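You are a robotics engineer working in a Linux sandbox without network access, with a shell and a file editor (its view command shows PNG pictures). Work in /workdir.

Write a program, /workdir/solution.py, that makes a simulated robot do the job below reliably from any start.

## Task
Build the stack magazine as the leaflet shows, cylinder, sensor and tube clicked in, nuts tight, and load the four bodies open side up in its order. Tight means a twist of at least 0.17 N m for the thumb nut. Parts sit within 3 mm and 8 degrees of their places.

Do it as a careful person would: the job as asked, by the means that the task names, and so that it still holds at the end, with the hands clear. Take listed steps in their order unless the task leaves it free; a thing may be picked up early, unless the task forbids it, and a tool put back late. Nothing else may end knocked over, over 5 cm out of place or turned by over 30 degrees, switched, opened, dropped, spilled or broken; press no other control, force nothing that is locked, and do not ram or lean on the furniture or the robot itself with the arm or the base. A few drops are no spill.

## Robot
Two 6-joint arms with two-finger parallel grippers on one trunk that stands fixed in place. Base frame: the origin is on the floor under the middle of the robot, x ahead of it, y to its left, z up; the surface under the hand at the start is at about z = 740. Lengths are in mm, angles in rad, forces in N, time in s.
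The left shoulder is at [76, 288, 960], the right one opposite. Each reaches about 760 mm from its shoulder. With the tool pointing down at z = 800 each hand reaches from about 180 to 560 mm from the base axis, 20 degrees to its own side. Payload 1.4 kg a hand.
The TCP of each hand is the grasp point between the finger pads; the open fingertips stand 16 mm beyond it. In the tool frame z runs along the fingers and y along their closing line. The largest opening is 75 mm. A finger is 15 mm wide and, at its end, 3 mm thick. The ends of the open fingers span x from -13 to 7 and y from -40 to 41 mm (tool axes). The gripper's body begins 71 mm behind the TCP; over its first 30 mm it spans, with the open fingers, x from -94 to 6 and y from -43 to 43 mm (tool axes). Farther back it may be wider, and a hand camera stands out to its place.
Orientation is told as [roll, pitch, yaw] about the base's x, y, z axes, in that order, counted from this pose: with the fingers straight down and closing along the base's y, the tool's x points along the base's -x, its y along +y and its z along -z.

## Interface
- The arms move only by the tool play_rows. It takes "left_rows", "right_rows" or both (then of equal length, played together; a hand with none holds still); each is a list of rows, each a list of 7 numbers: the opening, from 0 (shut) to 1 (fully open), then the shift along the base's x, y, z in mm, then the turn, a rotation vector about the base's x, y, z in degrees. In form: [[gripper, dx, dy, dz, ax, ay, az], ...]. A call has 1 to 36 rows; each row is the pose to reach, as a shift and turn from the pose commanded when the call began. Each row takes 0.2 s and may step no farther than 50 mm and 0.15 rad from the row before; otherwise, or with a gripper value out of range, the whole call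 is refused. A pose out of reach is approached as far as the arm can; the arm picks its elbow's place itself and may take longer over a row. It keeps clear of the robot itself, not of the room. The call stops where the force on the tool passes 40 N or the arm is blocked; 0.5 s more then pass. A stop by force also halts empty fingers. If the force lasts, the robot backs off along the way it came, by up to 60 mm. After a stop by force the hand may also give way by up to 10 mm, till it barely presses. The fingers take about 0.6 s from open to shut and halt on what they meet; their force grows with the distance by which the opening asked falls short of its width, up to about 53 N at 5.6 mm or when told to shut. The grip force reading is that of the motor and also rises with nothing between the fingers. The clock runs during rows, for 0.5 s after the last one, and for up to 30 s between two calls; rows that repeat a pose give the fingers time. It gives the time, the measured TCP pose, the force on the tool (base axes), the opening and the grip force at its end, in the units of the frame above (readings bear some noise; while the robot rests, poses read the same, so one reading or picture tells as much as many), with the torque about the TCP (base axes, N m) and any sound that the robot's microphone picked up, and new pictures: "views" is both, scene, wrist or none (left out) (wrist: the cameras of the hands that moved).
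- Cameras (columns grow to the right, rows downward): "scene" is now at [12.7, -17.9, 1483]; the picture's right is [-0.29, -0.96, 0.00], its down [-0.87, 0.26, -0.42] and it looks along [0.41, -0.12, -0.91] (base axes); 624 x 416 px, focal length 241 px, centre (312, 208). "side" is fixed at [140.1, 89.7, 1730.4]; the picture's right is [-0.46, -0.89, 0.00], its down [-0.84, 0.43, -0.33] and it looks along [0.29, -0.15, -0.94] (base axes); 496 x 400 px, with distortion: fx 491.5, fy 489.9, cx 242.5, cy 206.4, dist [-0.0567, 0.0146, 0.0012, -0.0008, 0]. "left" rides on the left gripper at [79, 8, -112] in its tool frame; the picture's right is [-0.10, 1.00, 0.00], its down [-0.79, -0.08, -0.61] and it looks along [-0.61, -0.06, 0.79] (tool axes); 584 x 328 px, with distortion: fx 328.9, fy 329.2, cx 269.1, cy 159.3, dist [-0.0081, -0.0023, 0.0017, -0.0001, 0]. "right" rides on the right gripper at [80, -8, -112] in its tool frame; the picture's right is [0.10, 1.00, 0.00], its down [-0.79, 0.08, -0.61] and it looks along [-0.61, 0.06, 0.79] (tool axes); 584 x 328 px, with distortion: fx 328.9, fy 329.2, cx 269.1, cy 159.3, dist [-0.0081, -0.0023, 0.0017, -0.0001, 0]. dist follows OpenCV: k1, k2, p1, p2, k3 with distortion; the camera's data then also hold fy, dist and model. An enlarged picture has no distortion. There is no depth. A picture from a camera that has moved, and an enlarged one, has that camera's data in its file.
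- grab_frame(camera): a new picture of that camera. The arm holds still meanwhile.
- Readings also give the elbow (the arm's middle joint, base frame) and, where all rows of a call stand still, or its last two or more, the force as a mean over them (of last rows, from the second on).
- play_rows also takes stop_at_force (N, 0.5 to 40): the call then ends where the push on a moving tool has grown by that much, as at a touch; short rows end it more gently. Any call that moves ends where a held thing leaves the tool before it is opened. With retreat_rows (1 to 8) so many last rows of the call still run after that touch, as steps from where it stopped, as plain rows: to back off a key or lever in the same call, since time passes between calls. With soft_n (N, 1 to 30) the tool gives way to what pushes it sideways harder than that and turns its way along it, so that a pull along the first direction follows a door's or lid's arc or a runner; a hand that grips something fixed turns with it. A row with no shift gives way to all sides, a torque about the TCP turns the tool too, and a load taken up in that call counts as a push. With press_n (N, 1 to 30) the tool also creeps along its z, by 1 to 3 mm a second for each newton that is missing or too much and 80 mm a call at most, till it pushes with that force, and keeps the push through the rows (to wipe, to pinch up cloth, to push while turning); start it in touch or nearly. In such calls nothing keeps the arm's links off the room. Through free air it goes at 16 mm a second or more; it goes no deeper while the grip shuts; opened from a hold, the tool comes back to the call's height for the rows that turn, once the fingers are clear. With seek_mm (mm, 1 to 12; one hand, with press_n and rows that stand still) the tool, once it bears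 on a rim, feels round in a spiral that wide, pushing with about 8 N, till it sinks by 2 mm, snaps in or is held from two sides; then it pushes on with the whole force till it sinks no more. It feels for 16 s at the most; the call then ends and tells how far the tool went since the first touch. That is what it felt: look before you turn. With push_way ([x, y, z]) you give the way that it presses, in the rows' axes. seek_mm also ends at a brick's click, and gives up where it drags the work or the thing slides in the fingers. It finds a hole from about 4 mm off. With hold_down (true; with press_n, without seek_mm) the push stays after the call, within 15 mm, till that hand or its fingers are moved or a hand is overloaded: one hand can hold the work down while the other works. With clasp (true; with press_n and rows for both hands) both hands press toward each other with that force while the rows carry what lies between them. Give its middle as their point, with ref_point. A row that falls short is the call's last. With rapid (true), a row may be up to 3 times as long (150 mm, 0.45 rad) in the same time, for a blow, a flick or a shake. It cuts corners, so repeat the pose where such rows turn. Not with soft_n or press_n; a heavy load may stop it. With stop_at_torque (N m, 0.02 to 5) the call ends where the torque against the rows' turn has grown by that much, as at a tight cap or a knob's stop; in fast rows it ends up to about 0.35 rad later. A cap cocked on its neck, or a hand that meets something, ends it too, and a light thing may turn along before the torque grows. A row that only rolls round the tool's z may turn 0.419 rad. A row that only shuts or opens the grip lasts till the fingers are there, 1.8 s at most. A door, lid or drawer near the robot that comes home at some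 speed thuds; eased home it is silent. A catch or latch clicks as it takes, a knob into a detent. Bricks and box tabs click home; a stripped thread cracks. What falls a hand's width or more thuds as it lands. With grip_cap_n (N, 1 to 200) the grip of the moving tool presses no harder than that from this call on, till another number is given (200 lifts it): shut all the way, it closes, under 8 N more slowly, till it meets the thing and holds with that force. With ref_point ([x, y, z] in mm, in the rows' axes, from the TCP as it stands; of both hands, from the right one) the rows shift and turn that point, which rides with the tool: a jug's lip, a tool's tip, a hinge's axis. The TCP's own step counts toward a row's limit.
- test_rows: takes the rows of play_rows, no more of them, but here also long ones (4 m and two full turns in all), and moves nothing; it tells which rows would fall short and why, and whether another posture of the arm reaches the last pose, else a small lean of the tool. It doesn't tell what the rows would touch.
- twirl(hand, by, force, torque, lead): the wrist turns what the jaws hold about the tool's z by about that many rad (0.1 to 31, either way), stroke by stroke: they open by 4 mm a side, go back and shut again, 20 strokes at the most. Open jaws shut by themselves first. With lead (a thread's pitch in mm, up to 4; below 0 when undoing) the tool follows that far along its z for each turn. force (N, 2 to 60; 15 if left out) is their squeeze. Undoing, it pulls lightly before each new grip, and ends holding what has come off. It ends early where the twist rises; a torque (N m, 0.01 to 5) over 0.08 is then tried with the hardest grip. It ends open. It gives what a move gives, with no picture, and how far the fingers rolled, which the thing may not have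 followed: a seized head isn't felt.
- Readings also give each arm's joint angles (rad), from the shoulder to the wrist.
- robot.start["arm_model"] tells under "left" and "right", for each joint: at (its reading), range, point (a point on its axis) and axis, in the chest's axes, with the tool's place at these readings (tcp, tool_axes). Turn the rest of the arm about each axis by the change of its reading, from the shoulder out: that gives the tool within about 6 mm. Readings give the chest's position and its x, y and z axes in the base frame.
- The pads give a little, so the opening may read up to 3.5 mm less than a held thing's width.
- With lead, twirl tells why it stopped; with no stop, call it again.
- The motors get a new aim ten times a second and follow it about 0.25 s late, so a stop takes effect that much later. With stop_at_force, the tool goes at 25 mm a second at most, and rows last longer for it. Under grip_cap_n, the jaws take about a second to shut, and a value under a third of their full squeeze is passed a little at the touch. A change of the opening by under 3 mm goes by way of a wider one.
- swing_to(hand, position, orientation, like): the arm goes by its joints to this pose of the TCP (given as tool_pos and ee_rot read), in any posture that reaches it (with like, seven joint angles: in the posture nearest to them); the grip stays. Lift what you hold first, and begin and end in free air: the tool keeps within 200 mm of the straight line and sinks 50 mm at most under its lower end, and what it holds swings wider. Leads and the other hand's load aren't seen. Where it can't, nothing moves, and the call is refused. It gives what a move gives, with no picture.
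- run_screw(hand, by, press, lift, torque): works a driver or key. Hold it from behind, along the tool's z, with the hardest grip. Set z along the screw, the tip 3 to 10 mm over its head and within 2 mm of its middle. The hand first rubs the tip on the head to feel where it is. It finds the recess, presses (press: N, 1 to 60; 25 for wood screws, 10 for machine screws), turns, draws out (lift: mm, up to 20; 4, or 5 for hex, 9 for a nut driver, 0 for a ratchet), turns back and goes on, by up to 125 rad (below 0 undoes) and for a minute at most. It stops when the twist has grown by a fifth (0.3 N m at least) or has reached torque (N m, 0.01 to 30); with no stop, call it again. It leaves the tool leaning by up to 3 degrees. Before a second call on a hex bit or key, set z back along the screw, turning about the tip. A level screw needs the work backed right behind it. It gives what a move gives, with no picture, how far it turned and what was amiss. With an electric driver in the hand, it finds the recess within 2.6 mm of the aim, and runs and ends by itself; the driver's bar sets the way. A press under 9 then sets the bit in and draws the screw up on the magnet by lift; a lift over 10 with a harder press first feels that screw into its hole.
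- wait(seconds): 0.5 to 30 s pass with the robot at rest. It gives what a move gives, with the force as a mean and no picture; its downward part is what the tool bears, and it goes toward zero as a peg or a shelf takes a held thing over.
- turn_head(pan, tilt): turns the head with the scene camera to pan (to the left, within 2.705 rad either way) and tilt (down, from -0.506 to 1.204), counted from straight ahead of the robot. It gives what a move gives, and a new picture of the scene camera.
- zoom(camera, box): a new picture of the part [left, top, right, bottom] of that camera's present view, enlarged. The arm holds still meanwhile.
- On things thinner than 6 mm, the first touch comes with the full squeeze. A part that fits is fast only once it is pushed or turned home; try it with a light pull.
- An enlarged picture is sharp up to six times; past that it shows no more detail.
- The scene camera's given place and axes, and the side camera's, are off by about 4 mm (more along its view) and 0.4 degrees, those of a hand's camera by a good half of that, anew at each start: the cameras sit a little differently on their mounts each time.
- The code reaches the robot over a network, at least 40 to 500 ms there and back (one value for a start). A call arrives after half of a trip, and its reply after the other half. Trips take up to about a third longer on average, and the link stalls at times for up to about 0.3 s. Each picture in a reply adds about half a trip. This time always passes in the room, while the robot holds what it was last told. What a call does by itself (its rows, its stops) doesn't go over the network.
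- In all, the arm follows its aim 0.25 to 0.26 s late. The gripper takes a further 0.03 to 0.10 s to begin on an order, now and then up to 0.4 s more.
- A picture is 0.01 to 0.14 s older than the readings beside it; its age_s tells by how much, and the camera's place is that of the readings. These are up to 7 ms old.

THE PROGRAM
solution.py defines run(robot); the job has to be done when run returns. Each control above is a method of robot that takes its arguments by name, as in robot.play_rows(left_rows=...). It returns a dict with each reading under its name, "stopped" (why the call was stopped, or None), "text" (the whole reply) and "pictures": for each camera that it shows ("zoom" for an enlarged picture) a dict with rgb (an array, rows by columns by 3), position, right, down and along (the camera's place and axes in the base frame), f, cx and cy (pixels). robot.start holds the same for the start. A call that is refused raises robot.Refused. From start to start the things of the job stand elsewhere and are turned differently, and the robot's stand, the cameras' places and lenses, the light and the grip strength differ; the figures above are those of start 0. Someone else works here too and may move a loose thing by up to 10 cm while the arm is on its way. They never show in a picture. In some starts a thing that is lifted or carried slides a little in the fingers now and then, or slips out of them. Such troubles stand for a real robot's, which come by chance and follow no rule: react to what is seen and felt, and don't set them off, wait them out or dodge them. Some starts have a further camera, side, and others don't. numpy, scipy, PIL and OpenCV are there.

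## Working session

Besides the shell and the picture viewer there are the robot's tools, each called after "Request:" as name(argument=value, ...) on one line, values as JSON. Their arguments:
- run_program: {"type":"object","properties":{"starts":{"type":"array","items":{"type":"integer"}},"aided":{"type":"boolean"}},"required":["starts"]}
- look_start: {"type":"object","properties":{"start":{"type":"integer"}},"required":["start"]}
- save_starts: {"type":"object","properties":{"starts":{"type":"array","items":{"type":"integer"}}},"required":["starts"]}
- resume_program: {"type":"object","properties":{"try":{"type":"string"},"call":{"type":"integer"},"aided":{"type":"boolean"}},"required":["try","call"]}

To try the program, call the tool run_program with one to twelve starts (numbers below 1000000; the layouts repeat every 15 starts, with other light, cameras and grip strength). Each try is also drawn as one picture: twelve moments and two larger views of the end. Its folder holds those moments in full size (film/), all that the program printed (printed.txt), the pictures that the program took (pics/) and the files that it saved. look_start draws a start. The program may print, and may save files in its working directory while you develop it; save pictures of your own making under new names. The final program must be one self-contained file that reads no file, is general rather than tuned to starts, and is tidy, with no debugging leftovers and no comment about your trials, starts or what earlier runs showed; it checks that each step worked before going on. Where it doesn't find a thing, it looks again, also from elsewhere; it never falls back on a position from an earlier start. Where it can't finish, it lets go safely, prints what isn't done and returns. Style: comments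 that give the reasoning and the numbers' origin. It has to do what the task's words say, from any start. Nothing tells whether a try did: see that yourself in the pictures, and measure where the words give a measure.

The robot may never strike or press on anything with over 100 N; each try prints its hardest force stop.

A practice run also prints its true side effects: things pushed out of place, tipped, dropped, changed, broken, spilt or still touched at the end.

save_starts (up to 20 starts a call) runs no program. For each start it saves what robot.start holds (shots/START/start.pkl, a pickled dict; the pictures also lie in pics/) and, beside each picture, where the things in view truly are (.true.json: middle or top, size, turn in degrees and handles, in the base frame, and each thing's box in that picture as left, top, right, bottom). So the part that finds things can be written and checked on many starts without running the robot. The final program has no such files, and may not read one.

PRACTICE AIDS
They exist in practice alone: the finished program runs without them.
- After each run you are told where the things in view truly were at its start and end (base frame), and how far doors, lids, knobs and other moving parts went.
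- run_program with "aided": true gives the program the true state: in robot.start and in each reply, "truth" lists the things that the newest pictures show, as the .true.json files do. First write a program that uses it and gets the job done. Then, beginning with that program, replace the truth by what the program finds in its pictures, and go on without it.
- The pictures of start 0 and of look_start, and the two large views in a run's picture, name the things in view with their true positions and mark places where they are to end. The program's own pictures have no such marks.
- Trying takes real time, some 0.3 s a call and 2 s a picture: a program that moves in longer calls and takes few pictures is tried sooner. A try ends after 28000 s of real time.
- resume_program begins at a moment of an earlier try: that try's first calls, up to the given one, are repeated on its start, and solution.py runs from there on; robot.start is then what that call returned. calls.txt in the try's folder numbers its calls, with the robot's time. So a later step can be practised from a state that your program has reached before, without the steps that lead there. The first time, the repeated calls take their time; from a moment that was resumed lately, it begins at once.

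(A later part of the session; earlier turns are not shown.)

```bash
cd /workdir; grep -v 'search scene\|fit scene\|  took\|    at \|lined\|held .* d1 sup 0.[6-9]\|held .* d1 sup 1' runs/030_start39/trace.txt | cut -c1-175
```

```text
[0 0s] fingers True [-1.   1.9 -0.8] [-0.1 -0.1 -0. ]
[0 0s] fingers True [-1.9  0.9 -5.1] [ 0.1 -0.   0.1]
[12 6s] room 342 502 [781.6 -17.3 740. ] yaw -93.5 tilt 0.0 ['p', 'y', 't', 'p']
[13 42s]     fit left base sup 0.94 len 988 innov [-8.2 -8.5 -9.4] [-3.1  0.7  2.2]
[17 64s]     fit right base sup 0.87 len 830 innov [-8.4 -7.6  2.3] [-1.1  2.7 -0.1]
[19 76s] -- drag base:l lean 20/20 w16 cost 23.5 from [638.  47.] to [489.   2.] -23 base [638.2  46.9 740. ] yaw -85.3 tilt 0.0 TRUE [633.0, 49.0] z[740.0, 803.0] yaw -85.0 t
[19 76s] -- aside bridge:l lean 0/0 w56 cost 3.9 from [436.  21.] to [392. 330.] 180
[28 106s] -- drag base:l lean 20/20 w16 cost 19.6 from [638.  47.] to [488.   2.] -23 base [637.6  46.7 740. ] yaw -85.3 tilt 0.0 TRUE [633.0, 49.0] z[740.0, 803.0] yaw -85.0 
[28 106s] -- aside pusher:l lean 20/20 w33 cost 4.2 from [484. 139.] to [542. 390.] 20
[38 140s] -- drag base:l lean 20/20 w16 cost 15.9 from [638.  45.] to [489.   1.] -23 base [638.2  45.  740. ] yaw -85.4 tilt 0.0 TRUE [633.0, 49.0] z[740.0, 803.0] yaw -85.0 
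[49 177s]     fit left base sup 0.16 len 153 innov [-0.9  3.5 -0. ] [0.  0.  0.2]
[49 177s]     fit left base sup 0.19 len 179 innov [1.6 4.6 0. ] [-0.  -0.  -0.9]
[49 177s] !!!!! TROUBLE the base isn't where it was expected < run work bring_base drag sight
[62 189s] -- drag base:l lean 15/15 w16 cost 20.1 from [584.  23.] to [452.  62.] -73 base [584.1  22.5 740. ] yaw -56.8 tilt 0.0 TRUE [577.0, 26.0] z[740.0, 803.0] yaw -56.0 
[69 231s] -- drag base:l lean 0/0 w16 cost 17.8 from [504.  45.] to [485.  36.] -39 base [503.9  45.1 740. ] yaw -67.6 tilt 0.0 TRUE [498.0, 49.0] z[740.0, 803.0] yaw -67.0 ti
[77 255s]     fit left base sup 0.18 len 98 innov [ 6.2 -4.8  0.1] [-0. -0. -1.]
[77 255s]     fit left base sup 0.20 len 116 innov [ -3.4 -30.8   0. ] [-0.  -0.  -2.3]
[77 255s] !!!!! TROUBLE the base isn't where it was expected < run work bring_base drag sight
[90 267s] -- drag base:l lean 0/0 w16 cost 21.8 from [485.  23.] to [431.  49.] -82 base [485.   22.6 740. ] yaw -55.0 tilt 0.0 TRUE [479.0, 27.0] z[740.0, 803.0] yaw -54.0 ti
[90 267s] -- aside teal body:r lean 0/0 w40 cost 4.8 from [ 421. -128.] to [ 567. -420.] -60
[91 293s]     fit right teal body sup 0.80 len 200 innov [-3.8  1.5 -4.1] [-0.1  0.6 -0.1]
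[98 309s] -- drag base:l lean 0/0 w16 cost 18.7 from [484.  24.] to [431.  50.] -82 base [484.5  23.6 740. ] yaw -55.0 tilt 0.0 TRUE [479.0, 27.0] z[740.0, 803.0] yaw -54.0 ti
[106 332s]     fit left base sup 0.94 len 1065 innov [ 1.5 -4.1  0.3] [-0.1 -0.  -1.6]
[106 332s] -- drag None base [427.1  48.6 740. ] yaw -84.0 tilt 0.0 TRUE [421.0, 50.0] z[740.0, 803.0] yaw -84.0 tilt 0
[106 332s] ===== pusher:l lean 20/20 w33 cost 1.4 from [545. 393.] to [427.  46.] -84
[119 376s]   seated [ 1.5 -0.3  0.8] [-0.  -0.1 -0.2] 0.99 TRUE [423.0, 46.0] z[752.0, 774.0] yaw -84.0 tilt 0
[119 376s] ===== cylinder:l lean 20/20 w22 cost 1.9 from [631. 263.] to [433. -17.] -84
[130 415s]    ~ snap 
[132 419s]   seated [-0.9  0.2  0.2] [ 0.3  0.4 -0.2] 0.78 TRUE [429.0, -14.0] z[758.0, 790.0] yaw -84.0 tilt 0
[133 423s]     fit left sensor sup 0.28 len 33 innov [ 0.3 -0.7 -2.2] [ 0.1  0.1 -0. ]
[133 423s]     fit left sensor sup 0.43 len 51 innov [-0.1 -6.4 -2.6] [ 0.8 -0.  -0. ]
[133 423s]   window [ 0.  -6.2 -2.6] [ 0.8  0.  -0. ]
[133 423s] !!!!! TROUBLE the sensor is out of reach < run work fill new plan_step
[146 434s] -- drag None base [423.4  47.2 740. ] yaw -83.8 tilt 0.0 TRUE [421.0, 50.0] z[740.0, 803.0] yaw -84.0 tilt 0
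[147 460s]     fit left sensor sup 0.55 len 56 innov [ 0.5 -0.3 -0.1] [-0. -0.  0.]
[147 460s]   window [ 0.4 -0.3  0. ] [0. 0. 0.]
[147 460s] ===== sensor:l lean 5/5 w16 cost 0.7 from [544. 242.] to [459. 150.] -84
[156 489s]    ~ snap 
[158 494s]   seated [-0.2 -0.1 -0.1] [-0.3 -0.1  0.8] 0.77 TRUE [456.0, 153.0] z[748.0, 790.0] yaw -83.0 tilt 0
[158 494s] ===== bridge:l lean 0/0 w56 cost 0.2 from [393. 328.] to [420.  92.] -84
[173 547s]   seated [ 0.1 -0.  -1. ] [0.2 0.2 0.1] 0.93 TRUE [416.0, 95.0] z[778.0, 792.0] yaw -83.0 tilt 0
[173 547s] -- stop nut:r lean 0/0 w22 cost 5.1 from [ 381. -222.] to [ 392. -120.] 0
[176 561s]     fit right nut sup 0.59 len 45 innov [ 1.  -0.7  0.1] [-0.  -0.   0.3]
[182 571s] ===== nut:l lean 0/0 w22 cost 0.6 from [ 392. -120.] to [478.  98.] 176
[189 594s]     held nut d1 sup 0.55 [-0.6 -0.2 -0.4] [ 0.  -0.3  0. ] w 20.5
[189 594s]     held nut d5 sup 0.23 [4.9 7.6 1.9] [-4.3  9.1 -0.6] w 20.5
[200 638s]     fit left nut sup 0.57 len 43 innov [ 0.1 -0.2  0.8] [ 0. -0.  0.]
[204 653s]     fit left nut sup 0.60 len 46 innov [ 0.1 -0.1 -0.1] [ 0. -0.  0.]
[212 683s]     fit left nut sup 0.54 len 42 innov [ 0.1 -0.2 -0.4] [ 0. -0.  0.]
[217 702s]     fit left nut sup 0.55 len 43 innov [ 0.2 -0.3 -0.6] [0.  0.1 0. ]
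[221 718s]     fit left nut sup 0.57 len 44 innov [ 0.1 -0.2  0.5] [0. 0. 0.]
[225 733s]     fit left nut sup 0.56 len 43 innov [ 0.1 -0.2  0.3] [ 0. -0.  0.]
[245 807s]     nut h 51.84 rows 9 twist 0.01 
[249 822s]     nut h 52.13 rows 23 twist -0.11 stopped in row 17 (left hand):
[250 824s]     nut h 51.81 rows 9 twist 0.46 
[252 828s] ===== nut:r lean 0/0 w22 cost 0.3 from [ 475. -160.] to [363.  87.] -124
[289 936s]     fit right nut sup 0.13 len 10 innov [0.1 0.1 0.5] [-0.  0.  0.]
[363 1180s]     nut h 52.42 rows 23 twist -0.13 stopped in row 12 (left hand):
[364 1183s]     nut h 52.20 rows 9 twist 0.6 
[366 1187s] ===== tube:r lean 10/10 w48 cost 0.9 from [ 596. -152.] to [423.  94.] 176
[389 1270s]    ~ snap 
[391 1274s]   seated [0.4 0.3 0.2] [-0.1 -0.4  0. ] 0.99 TRUE [417.0, 96.0] z[782.0, 866.0] yaw -56.0 tilt 0
[391 1274s] ===== purple body:r lean 20/20 w40 cost 1.0 from [ 443. -354.] to [421.  93.] 76
[396 1291s]     fit right base sup 0.52 len 76 innov [-0.9  1.7  0.6] [ 0.1  0.1 -0.2]
[397 1296s]     fit right base sup 0.54 len 72 innov [-0.9  1.1  0.4] [ 0.1  0.1 -0.1]
[398 1300s]     fit right base sup 0.48 len 69 innov [-0.2  0.9  0.2] [ 0.   0.  -0.1]
[400 1305s]     fit right base sup 0.55 len 80 innov [ 1.8  1.4 -0.4] [ 0.1 -0.1 -0.3]
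[404 1314s]     fit right base sup 0.57 len 76 innov [-0.3  1.4  0.4] [ 0.1  0.  -0.1]
[411 1334s]     fit right purple body sup 0.40 len 151 innov [-0.8  0.5  2.1] [-0.1 -0.2 -0. ]
[411 1334s]     fit right purple body sup 0.58 len 220 innov [ 2.   0.2 -1.7] [-0.1  0.4  0. ]
[411 1334s]     fit right purple body sup 0.57 len 219 innov [  2.   -0.2 -10.2] [-0.1  0.3 -0. ]
[411 1334s]     fit right purple body sup 0.46 len 175 innov [-0.7  0.3  1.3] [-0.1 -0.2 -0. ]
[411 1334s]   body -9.9:0.40 -1.7:0.58 1.8:0.57 25.3:0.46 TRUE [417.0, 96.0] z[752.0, 777.0] yaw 133.0 tilt 0
[411 1334s] ===== yellow body:r lean 35/35 w40 cost 2.6 from [ 681. -165.] to [424.  93.] 35
[418 1358s]     fit right base sup 0.44 len 24 innov [-1.4  0.3  0.8] [0.1 0.2 0. ]
[419 1363s]     fit right base sup 0.53 len 27 innov [-0.6  0.3  0.4] [ 0.   0.1 -0. ]
[425 1379s]     fit right yellow body sup 0.69 len 265 innov [ 0.7 -0.6  7.7] [0.1 0.1 0. ]
[425 1379s]     fit right yellow body sup 0.92 len 352 innov [  1.1  -0.8 -12.8] [ 0.1  0.2 -0. ]
[425 1379s]     fit right yellow body sup 0.92 len 352 innov [  1.1  -0.9 -24. ] [ 0.1  0.2 -0. ]
[425 1379s]   body -4.3:0.69 -1.3:0.92 -0.8:0.92 -0.0:0.92 TRUE [416.0, 97.0] z[777.0, 802.0] yaw 112.0 tilt 0
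[425 1379s] ===== teal body:r lean 20/20 w40 cost 1.1 from [ 570. -420.] to [423.  94.] 75
[440 1427s]     fit right teal body sup 0.89 len 344 innov [1.7 0.4 9.4] [0.1 0.2 0. ]
[440 1427s]     fit right teal body sup 0.91 len 351 innov [  1.8   0.3 -12.9] [ 0.1  0.2 -0. ]
[440 1427s]     fit right teal body sup 0.77 len 297 innov [  1.9  -0.  -21.4] [-0.2 -0.2 -0. ]
[440 1427s]   body -2.6:0.89 -1.8:0.92 -0.9:0.91 2.6:0.77 TRUE [417.0, 97.0] z[802.0, 827.0] yaw -82.0 tilt 0
[440 1427s] ===== purple body:r lean 20/20 w40 cost 1.1 from [ 517. -222.] to [424.  94.] 35
[475 1523s]     fit right purple body sup 0.93 len 341 innov [ 2.3 -0.  10.2] [-0.   0.5  0. ]
[475 1523s]     fit right purple body sup 0.93 len 344 innov [  2.5  -0.  -12.3] [ 0.   0.2 -0. ]
[475 1523s]     fit right purple body sup 0.35 len 120 innov [ 1.5 -2.8 -0.3] [0.6 0.1 0. ]
[475 1523s]   body -1.8:0.93 -1.3:0.93 -0.3:0.93 23.7:0.35 TRUE [417.0, 96.0] z[827.0, 852.0] yaw -99.0 tilt 0
```

```bash
cd /workdir; ls; wc -l src/* dev/* tools/*
```

```text
# NOTES (persistent)
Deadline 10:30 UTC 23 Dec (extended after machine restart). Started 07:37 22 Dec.
tools/simplan.py out.png starts... = offline planner check (tools/front.json = table edges). Table front: take FIRST edge going from table toward robot (stand edge is stronger).
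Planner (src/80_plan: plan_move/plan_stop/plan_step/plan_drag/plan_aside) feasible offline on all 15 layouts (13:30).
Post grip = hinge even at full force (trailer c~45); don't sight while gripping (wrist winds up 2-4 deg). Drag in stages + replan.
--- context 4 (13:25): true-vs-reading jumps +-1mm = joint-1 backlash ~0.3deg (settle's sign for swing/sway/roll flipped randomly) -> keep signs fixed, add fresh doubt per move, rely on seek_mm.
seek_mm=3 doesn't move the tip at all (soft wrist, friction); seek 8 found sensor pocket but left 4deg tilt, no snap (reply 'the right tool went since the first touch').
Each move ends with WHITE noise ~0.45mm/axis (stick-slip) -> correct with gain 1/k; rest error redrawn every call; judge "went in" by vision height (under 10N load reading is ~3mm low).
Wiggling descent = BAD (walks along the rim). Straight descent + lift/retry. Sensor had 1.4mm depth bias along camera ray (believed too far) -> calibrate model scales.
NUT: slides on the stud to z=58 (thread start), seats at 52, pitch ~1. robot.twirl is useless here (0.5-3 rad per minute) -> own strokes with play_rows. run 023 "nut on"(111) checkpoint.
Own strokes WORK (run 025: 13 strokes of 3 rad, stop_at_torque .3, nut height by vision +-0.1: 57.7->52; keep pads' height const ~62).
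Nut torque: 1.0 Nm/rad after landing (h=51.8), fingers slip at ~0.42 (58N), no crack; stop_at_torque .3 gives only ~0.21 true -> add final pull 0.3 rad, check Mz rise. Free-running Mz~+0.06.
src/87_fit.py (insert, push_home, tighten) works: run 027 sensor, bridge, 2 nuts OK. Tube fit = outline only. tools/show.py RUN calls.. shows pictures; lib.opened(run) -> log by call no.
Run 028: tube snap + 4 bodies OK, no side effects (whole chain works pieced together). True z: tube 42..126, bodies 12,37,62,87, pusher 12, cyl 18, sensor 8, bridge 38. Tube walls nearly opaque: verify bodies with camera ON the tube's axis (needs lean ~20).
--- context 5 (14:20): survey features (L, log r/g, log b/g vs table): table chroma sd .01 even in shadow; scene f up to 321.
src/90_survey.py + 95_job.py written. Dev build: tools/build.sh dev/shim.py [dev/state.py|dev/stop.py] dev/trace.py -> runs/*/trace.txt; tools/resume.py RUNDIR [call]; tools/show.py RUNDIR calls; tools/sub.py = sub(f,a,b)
__pycache__
dev
old
pics
runs
shots
solution.py
src
start0
tools
   120 src/10_geometry.py
   163 src/20_shapes.py
   175 src/30_parts.py
   217 src/40_vision.py
    92 src/50_arm.py
   122 src/60_world.py
   311 src/70_robot.py
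    35 src/75_cell.py
   237 src/80_plan.py
   136 src/85_hands.py
   149 src/87_fit.py
   276 src/90_survey.py
   123 src/95_job.py
    52 dev/shim.py
     1 dev/state.py
     1 dev/stop.py
    63 dev/trace.py
     3 tools/build.sh
     0 tools/front.json
    23 tools/lay.py
    43 tools/lib.py
    13 tools/mont.py
   126 tools/params.py
     4 tools/resume.py
     9 tools/show.py
    59 tools/simplan.py
     3 tools/sub.py
    15 tools/sv.py
  2571 total
```

```bash
cd /workdir; cat src/10_geometry.py src/20_shapes.py
```

```text
import contextlib
import functools
import itertools

import cv2
import numpy as np
from scipy import ndimage
from scipy.spatial.transform import Rotation

# ---------------------------------------------------------------------------
# Geometry. Lengths are in mm, angles in rad; a pose is a 4 x 4 matrix.
# ---------------------------------------------------------------------------

DEG = np.pi / 180
EX, EY, EZ = np.eye(3)
DOWN = np.diag([-1.0, 1.0, -1.0])  # the tool's axes at roll = pitch = yaw = 0


def unit(v):
    return v / np.maximum(np.linalg.norm(v, axis=-1, keepdims=True), 1e-9)


def norm(v):
    return float(np.linalg.norm(v))


def wrap(angle, period=2 * np.pi):
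    return (angle + period / 2) % period - period / 2


def rot(vector):
    return cv2.Rodrigues(np.array(vector, float))[0]


def rotvec(matrix):
    return Rotation.from_matrix(matrix[:3, :3]).as_rotvec()


def pose(position=(0, 0, 0), axes=None):
    out = np.eye(4)
    out[:3, 3] = position
    if axes is not None:
        out[:3, :3] = axes
    return out


def flat_pose(x, y, z, yaw):
    c, s = np.cos(yaw), np.sin(yaw)
    return np.array([[c, -s, 0, x], [s, c, 0, y], [0, 0, 1, z], [0, 0, 0, 1.0]])


def inv(p):
    return pose(-p[:3, :3].T @ p[:3, 3], p[:3, :3].T)


def apply(p, points):
    """The points as one pose, or each of many poses, places them."""
    p = np.asarray(p)
    shift = p[:3, 3] if p.ndim == 2 else p[..., None, :3, 3]
    return np.asarray(points, float) @ np.swapaxes(p[..., :3, :3], -1, -2) + shift


def shifted(p, shift):
    return pose(p[:3, 3] + shift, p[:3, :3])


def yaw_of(p):
    return float(np.arctan2(p[1, 0] - p[0, 1], p[0, 0] + p[1, 1]))


def tilt_of(p):
    return float(np.arccos(np.clip(p[2, 2], -1, 1)))


def step_pose(step):
    """The pose of a small step: a shift and a rotation vector."""
    return pose(step[:3], rot(step[3:]))


def pose_step(p):
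    return np.r_[p[:3, 3], rotvec(p)]


def gap(a, b):
    """The shift and the turn between two poses."""
    step = pose_step(inv(a) @ b)
    return norm(step[:3]), norm(step[3:])


def skew(v):
    return np.array([[0, -v[2], v[1]], [v[2], 0, -v[0]], [-v[1], v[0], 0.0]])


def adjoint(p):
    """Turns a small step in the frame p into the same step in p's parent frame."""
    out = np.zeros((6, 6))
    out[:3, :3] = out[3:, 3:] = p[:3, :3]
    out[:3, 3:] = skew(p[:3, 3]) @ p[:3, :3]
    return out


def between(a, b, share):
    turn = rot(share * rotvec(b[:3, :3] @ a[:3, :3].T))
    return pose(a[:3, 3] + share * (b[:3, 3] - a[:3, 3]), turn @ a[:3, :3])


def outline_of(points):
    """The convex outline of points, seen from above."""
    return cv2.convexHull(np.float32(points[:, :2]))[:, 0]


def beside(outline, points):
    """How far the nearest of the points lies outside a convex outline; below zero it is inside."""
    outward = unit(np.roll(outline, -1, 0) - outline)[:, ::-1] * [1, -1]
    return (points[:, :2] @ outward.T - (outward * outline).sum(1)).max(1).min()


def spread(shift, turn):
    """The covariance of a small step with these deviations along and about its axes."""
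    return np.diag(np.r_[np.ones(3) * shift, np.ones(3) * turn] ** 2)


# ---------------------------------------------------------------------------
# Shapes: convex solids with bores, their edges, and what a ray meets.
# ---------------------------------------------------------------------------

# Each material's colour as a share of the table's brightness, read off pictures. Bare metal
# mirrors its surroundings, so its edges are sought with either sign of contrast.
COLOURS = {
    "table": (1.0, 1.0, 1.0), "metal": (0.85, 0.92, 1.05), "black": (0.15, 0.15, 0.18),
    "finger": (0.27, 0.27, 0.27), "label": (1.2, 1.2, 1.25), "hole": (0.3, 0.3, 0.3),
    "white": (1.0, 1.0, 1.1), "yellow": (1.05, 0.85, 0.15), "brass": (0.8, 0.68, 0.35),
    "blue": (0.1, 0.35, 0.9), "red": (0.6, 0.12, 0.12),
    "purple": (0.4, 0.18, 0.6), "teal": (0.1, 0.5, 0.5), "clear": (0.5, 0.65, 0.8),
}
MATERIALS = list(COLOURS)
PALETTE = np.array(list(COLOURS.values()))
TABLE, METAL, BLACK, FINGER, LABEL, HOLE = range(6)


class Solid:
    """The space inside some planes and, if a radius is given, inside a round wall."""

    def __init__(self, normals, offsets, material, corners, centre=None, axis=None, radius=None):
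        self.normals, self.offsets = np.array(normals, float), np.array(offsets, float)
        self.material, self.corners = MATERIALS.index(material), corners
        self.centre, self.axis, self.radius = centre, axis, radius
        self.bores = []

    def span(self, eye, rays):
        """Where rays enter and leave the solid, and the surface normals there."""
        slope = rays @ self.normals.T
        slope[np.abs(slope) < 1e-9] = 1e-9
        t = (self.offsets - self.normals @ eye) / slope
        enter, leave = np.where(slope < 0, t, -1e9), np.where(slope > 0, t, 1e9)
        n_in, n_out = self.normals[enter.argmax(1)], self.normals[leave.argmin(1)]
        enter, leave = enter.max(1), leave.min(1)
        if self.radius:
            o = eye - self.centre
            o = o - self.axis * (o @ self.axis)
            d = rays - np.outer(rays @ self.axis, self.axis)
            a, b = (d * d).sum(1) + 1e-12, d @ o
            square = b * b - a * (o @ o - self.radius ** 2)
            root = np.sqrt(np.maximum(square, 0))
            t0, t1 = (-b - root) / a, np.where(square > 0, (-b + root) / a, -1e9)
            n_in = np.where((t0 > enter)[:, None], (o + d * t0[:, None]) / self.radius, n_in)
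            n_out = np.where((t1 < leave)[:, None], (o + d * t1[:, None]) / self.radius, n_out)
            enter, leave = np.maximum(enter, t0), np.minimum(leave, t1)
        return enter, leave, n_in, n_out

    def hit(self, eye, rays):
        enter, leave, normal, _ = self.span(eye, rays)
        material = np.full(len(rays), self.material)
        for bore in self.bores:
            b0, b1, _, wall = bore.span(eye, rays)
            inside = (b0 <= enter + 1e-6) & (enter < b1)
            enter = np.where(inside, b1, enter)
            normal = np.where(inside[:, None], -wall, normal)
            material[inside] = bore.material
        return np.where((enter < leave) & (enter > 0), enter, np.inf), normal, material


def spokes(axis, count):
    """Unit vectors, evenly spread round one of the three axes."""
    angle = np.arange(count)[:, None] * 2 * np.pi / count
    first = np.roll(axis, 1)
    return np.cos(angle) * first + np.sin(angle) * np.cross(axis, first)


def round_solid(start, axis, length, radius, material):
    start = np.array(start, float)
    rim = start + radius * spokes(axis, 16)
    return Solid([-axis, axis], [-axis @ start, axis @ start + length], material,
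                 np.r_[rim, rim + length * axis], start, axis, radius)


class Shape:
    """A rigid thing: solids that hide what lies behind them, and the edges that they show."""

    def __init__(self, spacing, clear=False):
        self.spacing = spacing  # mm between two probes along an edge
        self.clear = clear  # it hides nothing, and only its outline shows well
        self.solids, self.barrels = [], []
        self.points, self.tangents = np.zeros((0, 3)), np.zeros((0, 3))

    def corners(self):
        return np.concatenate([solid.corners for solid in self.solids])

    def count(self, length):
        return max(1, int(round(length / self.spacing)))

    def line(self, a, b):
        a, b = np.array(a, float), np.array(b, float)
        n = self.count(norm(b - a))
        self.points = np.r_[self.points, a + np.outer((np.arange(n) + 0.5) / n, b - a)]
        self.tangents = np.r_[self.tangents, np.tile(unit(b - a), (n, 1))]

    def circle(self, centre, axis, radius):
        out = spokes(axis, max(12, self.count(2 * np.pi * radius)))
        self.points = np.r_[self.points, centre + radius * out]
        self.tangents = np.r_[self.tangents, np.cross(axis, out)]

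    def loft(self, lower, upper, material):
        """The convex solid between two outlines with matching corners."""
        middle = (lower.mean(0) + upper.mean(0)) / 2
        faces = [lower[:3], upper[:3], *zip(lower, upper, np.roll(lower, -1, 0))]
        normals = [unit(np.cross(b - a, c - a)) for a, b, c in faces]
        normals = [n * np.sign(n @ (face[0] - middle)) for n, face in zip(normals, faces)]
        offsets = [n @ face[0] for n, face in zip(normals, faces)]
        self.solids.append(Solid(normals, offsets, material, np.r_[lower, upper]))
        for k in range(len(lower)):
            self.line(lower[k - 1], lower[k])
            self.line(upper[k - 1], upper[k])
            self.line(lower[k], upper[k])

    def prism(self, outline, low, high, material, axis=2):
        """A convex outline, in the two other axes, drawn out along one axis."""
        outline = np.array(outline, float)
        self.loft(np.insert(outline, axis, low, 1), np.insert(outline, axis, high, 1), material)

    def box(self, x, y, z, material):
        self.prism([(x[0], y[0]), (x[1], y[0]), (x[1], y[1]), (x[0], y[1])], *z, material)

    def rod(self, start, length, radius, material, axis=EZ):
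        solid = round_solid(start, axis, length, radius, material)
        self.solids.append(solid)
        self.barrels.append((solid.centre, axis, length, radius, self.count(length)))
        self.circle(solid.centre, axis, radius)
        self.circle(solid.centre + length * axis, axis, radius)

    def bore(self, start, length, radius, material):
        """An upright hole in the solid that was added last."""
        hole = round_solid(np.subtract(start, 0.01 * EZ), EZ, length + 0.02, radius, material)
        self.solids[-1].bores.append(hole)
        self.circle(np.array(start, float), EZ, radius)
        self.circle(start + length * EZ, EZ, radius)

    def edges(self, eye):
        """Points and tangents of all edges, with the outlines of round walls as seen from eye."""
        points, tangents = [self.points], [self.tangents]
        for start, axis, length, radius, n in self.barrels:
            out = eye - start - axis * ((eye - start) @ axis)
            cos = min(radius / max(norm(out), 1e-6), 1.0)
            for side in (-1, 1):
                rim = unit(out) * cos + side * np.sqrt(1 - cos ** 2) * np.cross(axis, unit(out))
                points.append(start + radius * rim + np.outer((np.arange(n) + 0.5) / n, length * axis))
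                tangents.append(np.tile(axis, (n, 1)))
        return np.concatenate(points), np.concatenate(tangents)


def cast(items, rays, see_through=True):
    """What rays from the camera meet first; items are (shape, pose in the camera's frame)."""
    depth, normal = np.full(len(rays), np.inf), np.zeros((len(rays), 3))
    material = np.full(len(rays), TABLE)
    for shape, place in items:
        eye, local = inv(place)[:3, 3], rays @ place[:3, :3]
        for solid in () if shape.clear and see_through else shape.solids:
            t, n, m = solid.hit(eye, local)
            nearer = t < depth
            depth[nearer], material[nearer] = t[nearer], m[nearer]
            normal[nearer] = n[nearer] @ place[:3, :3].T
    return depth, normal, material
```

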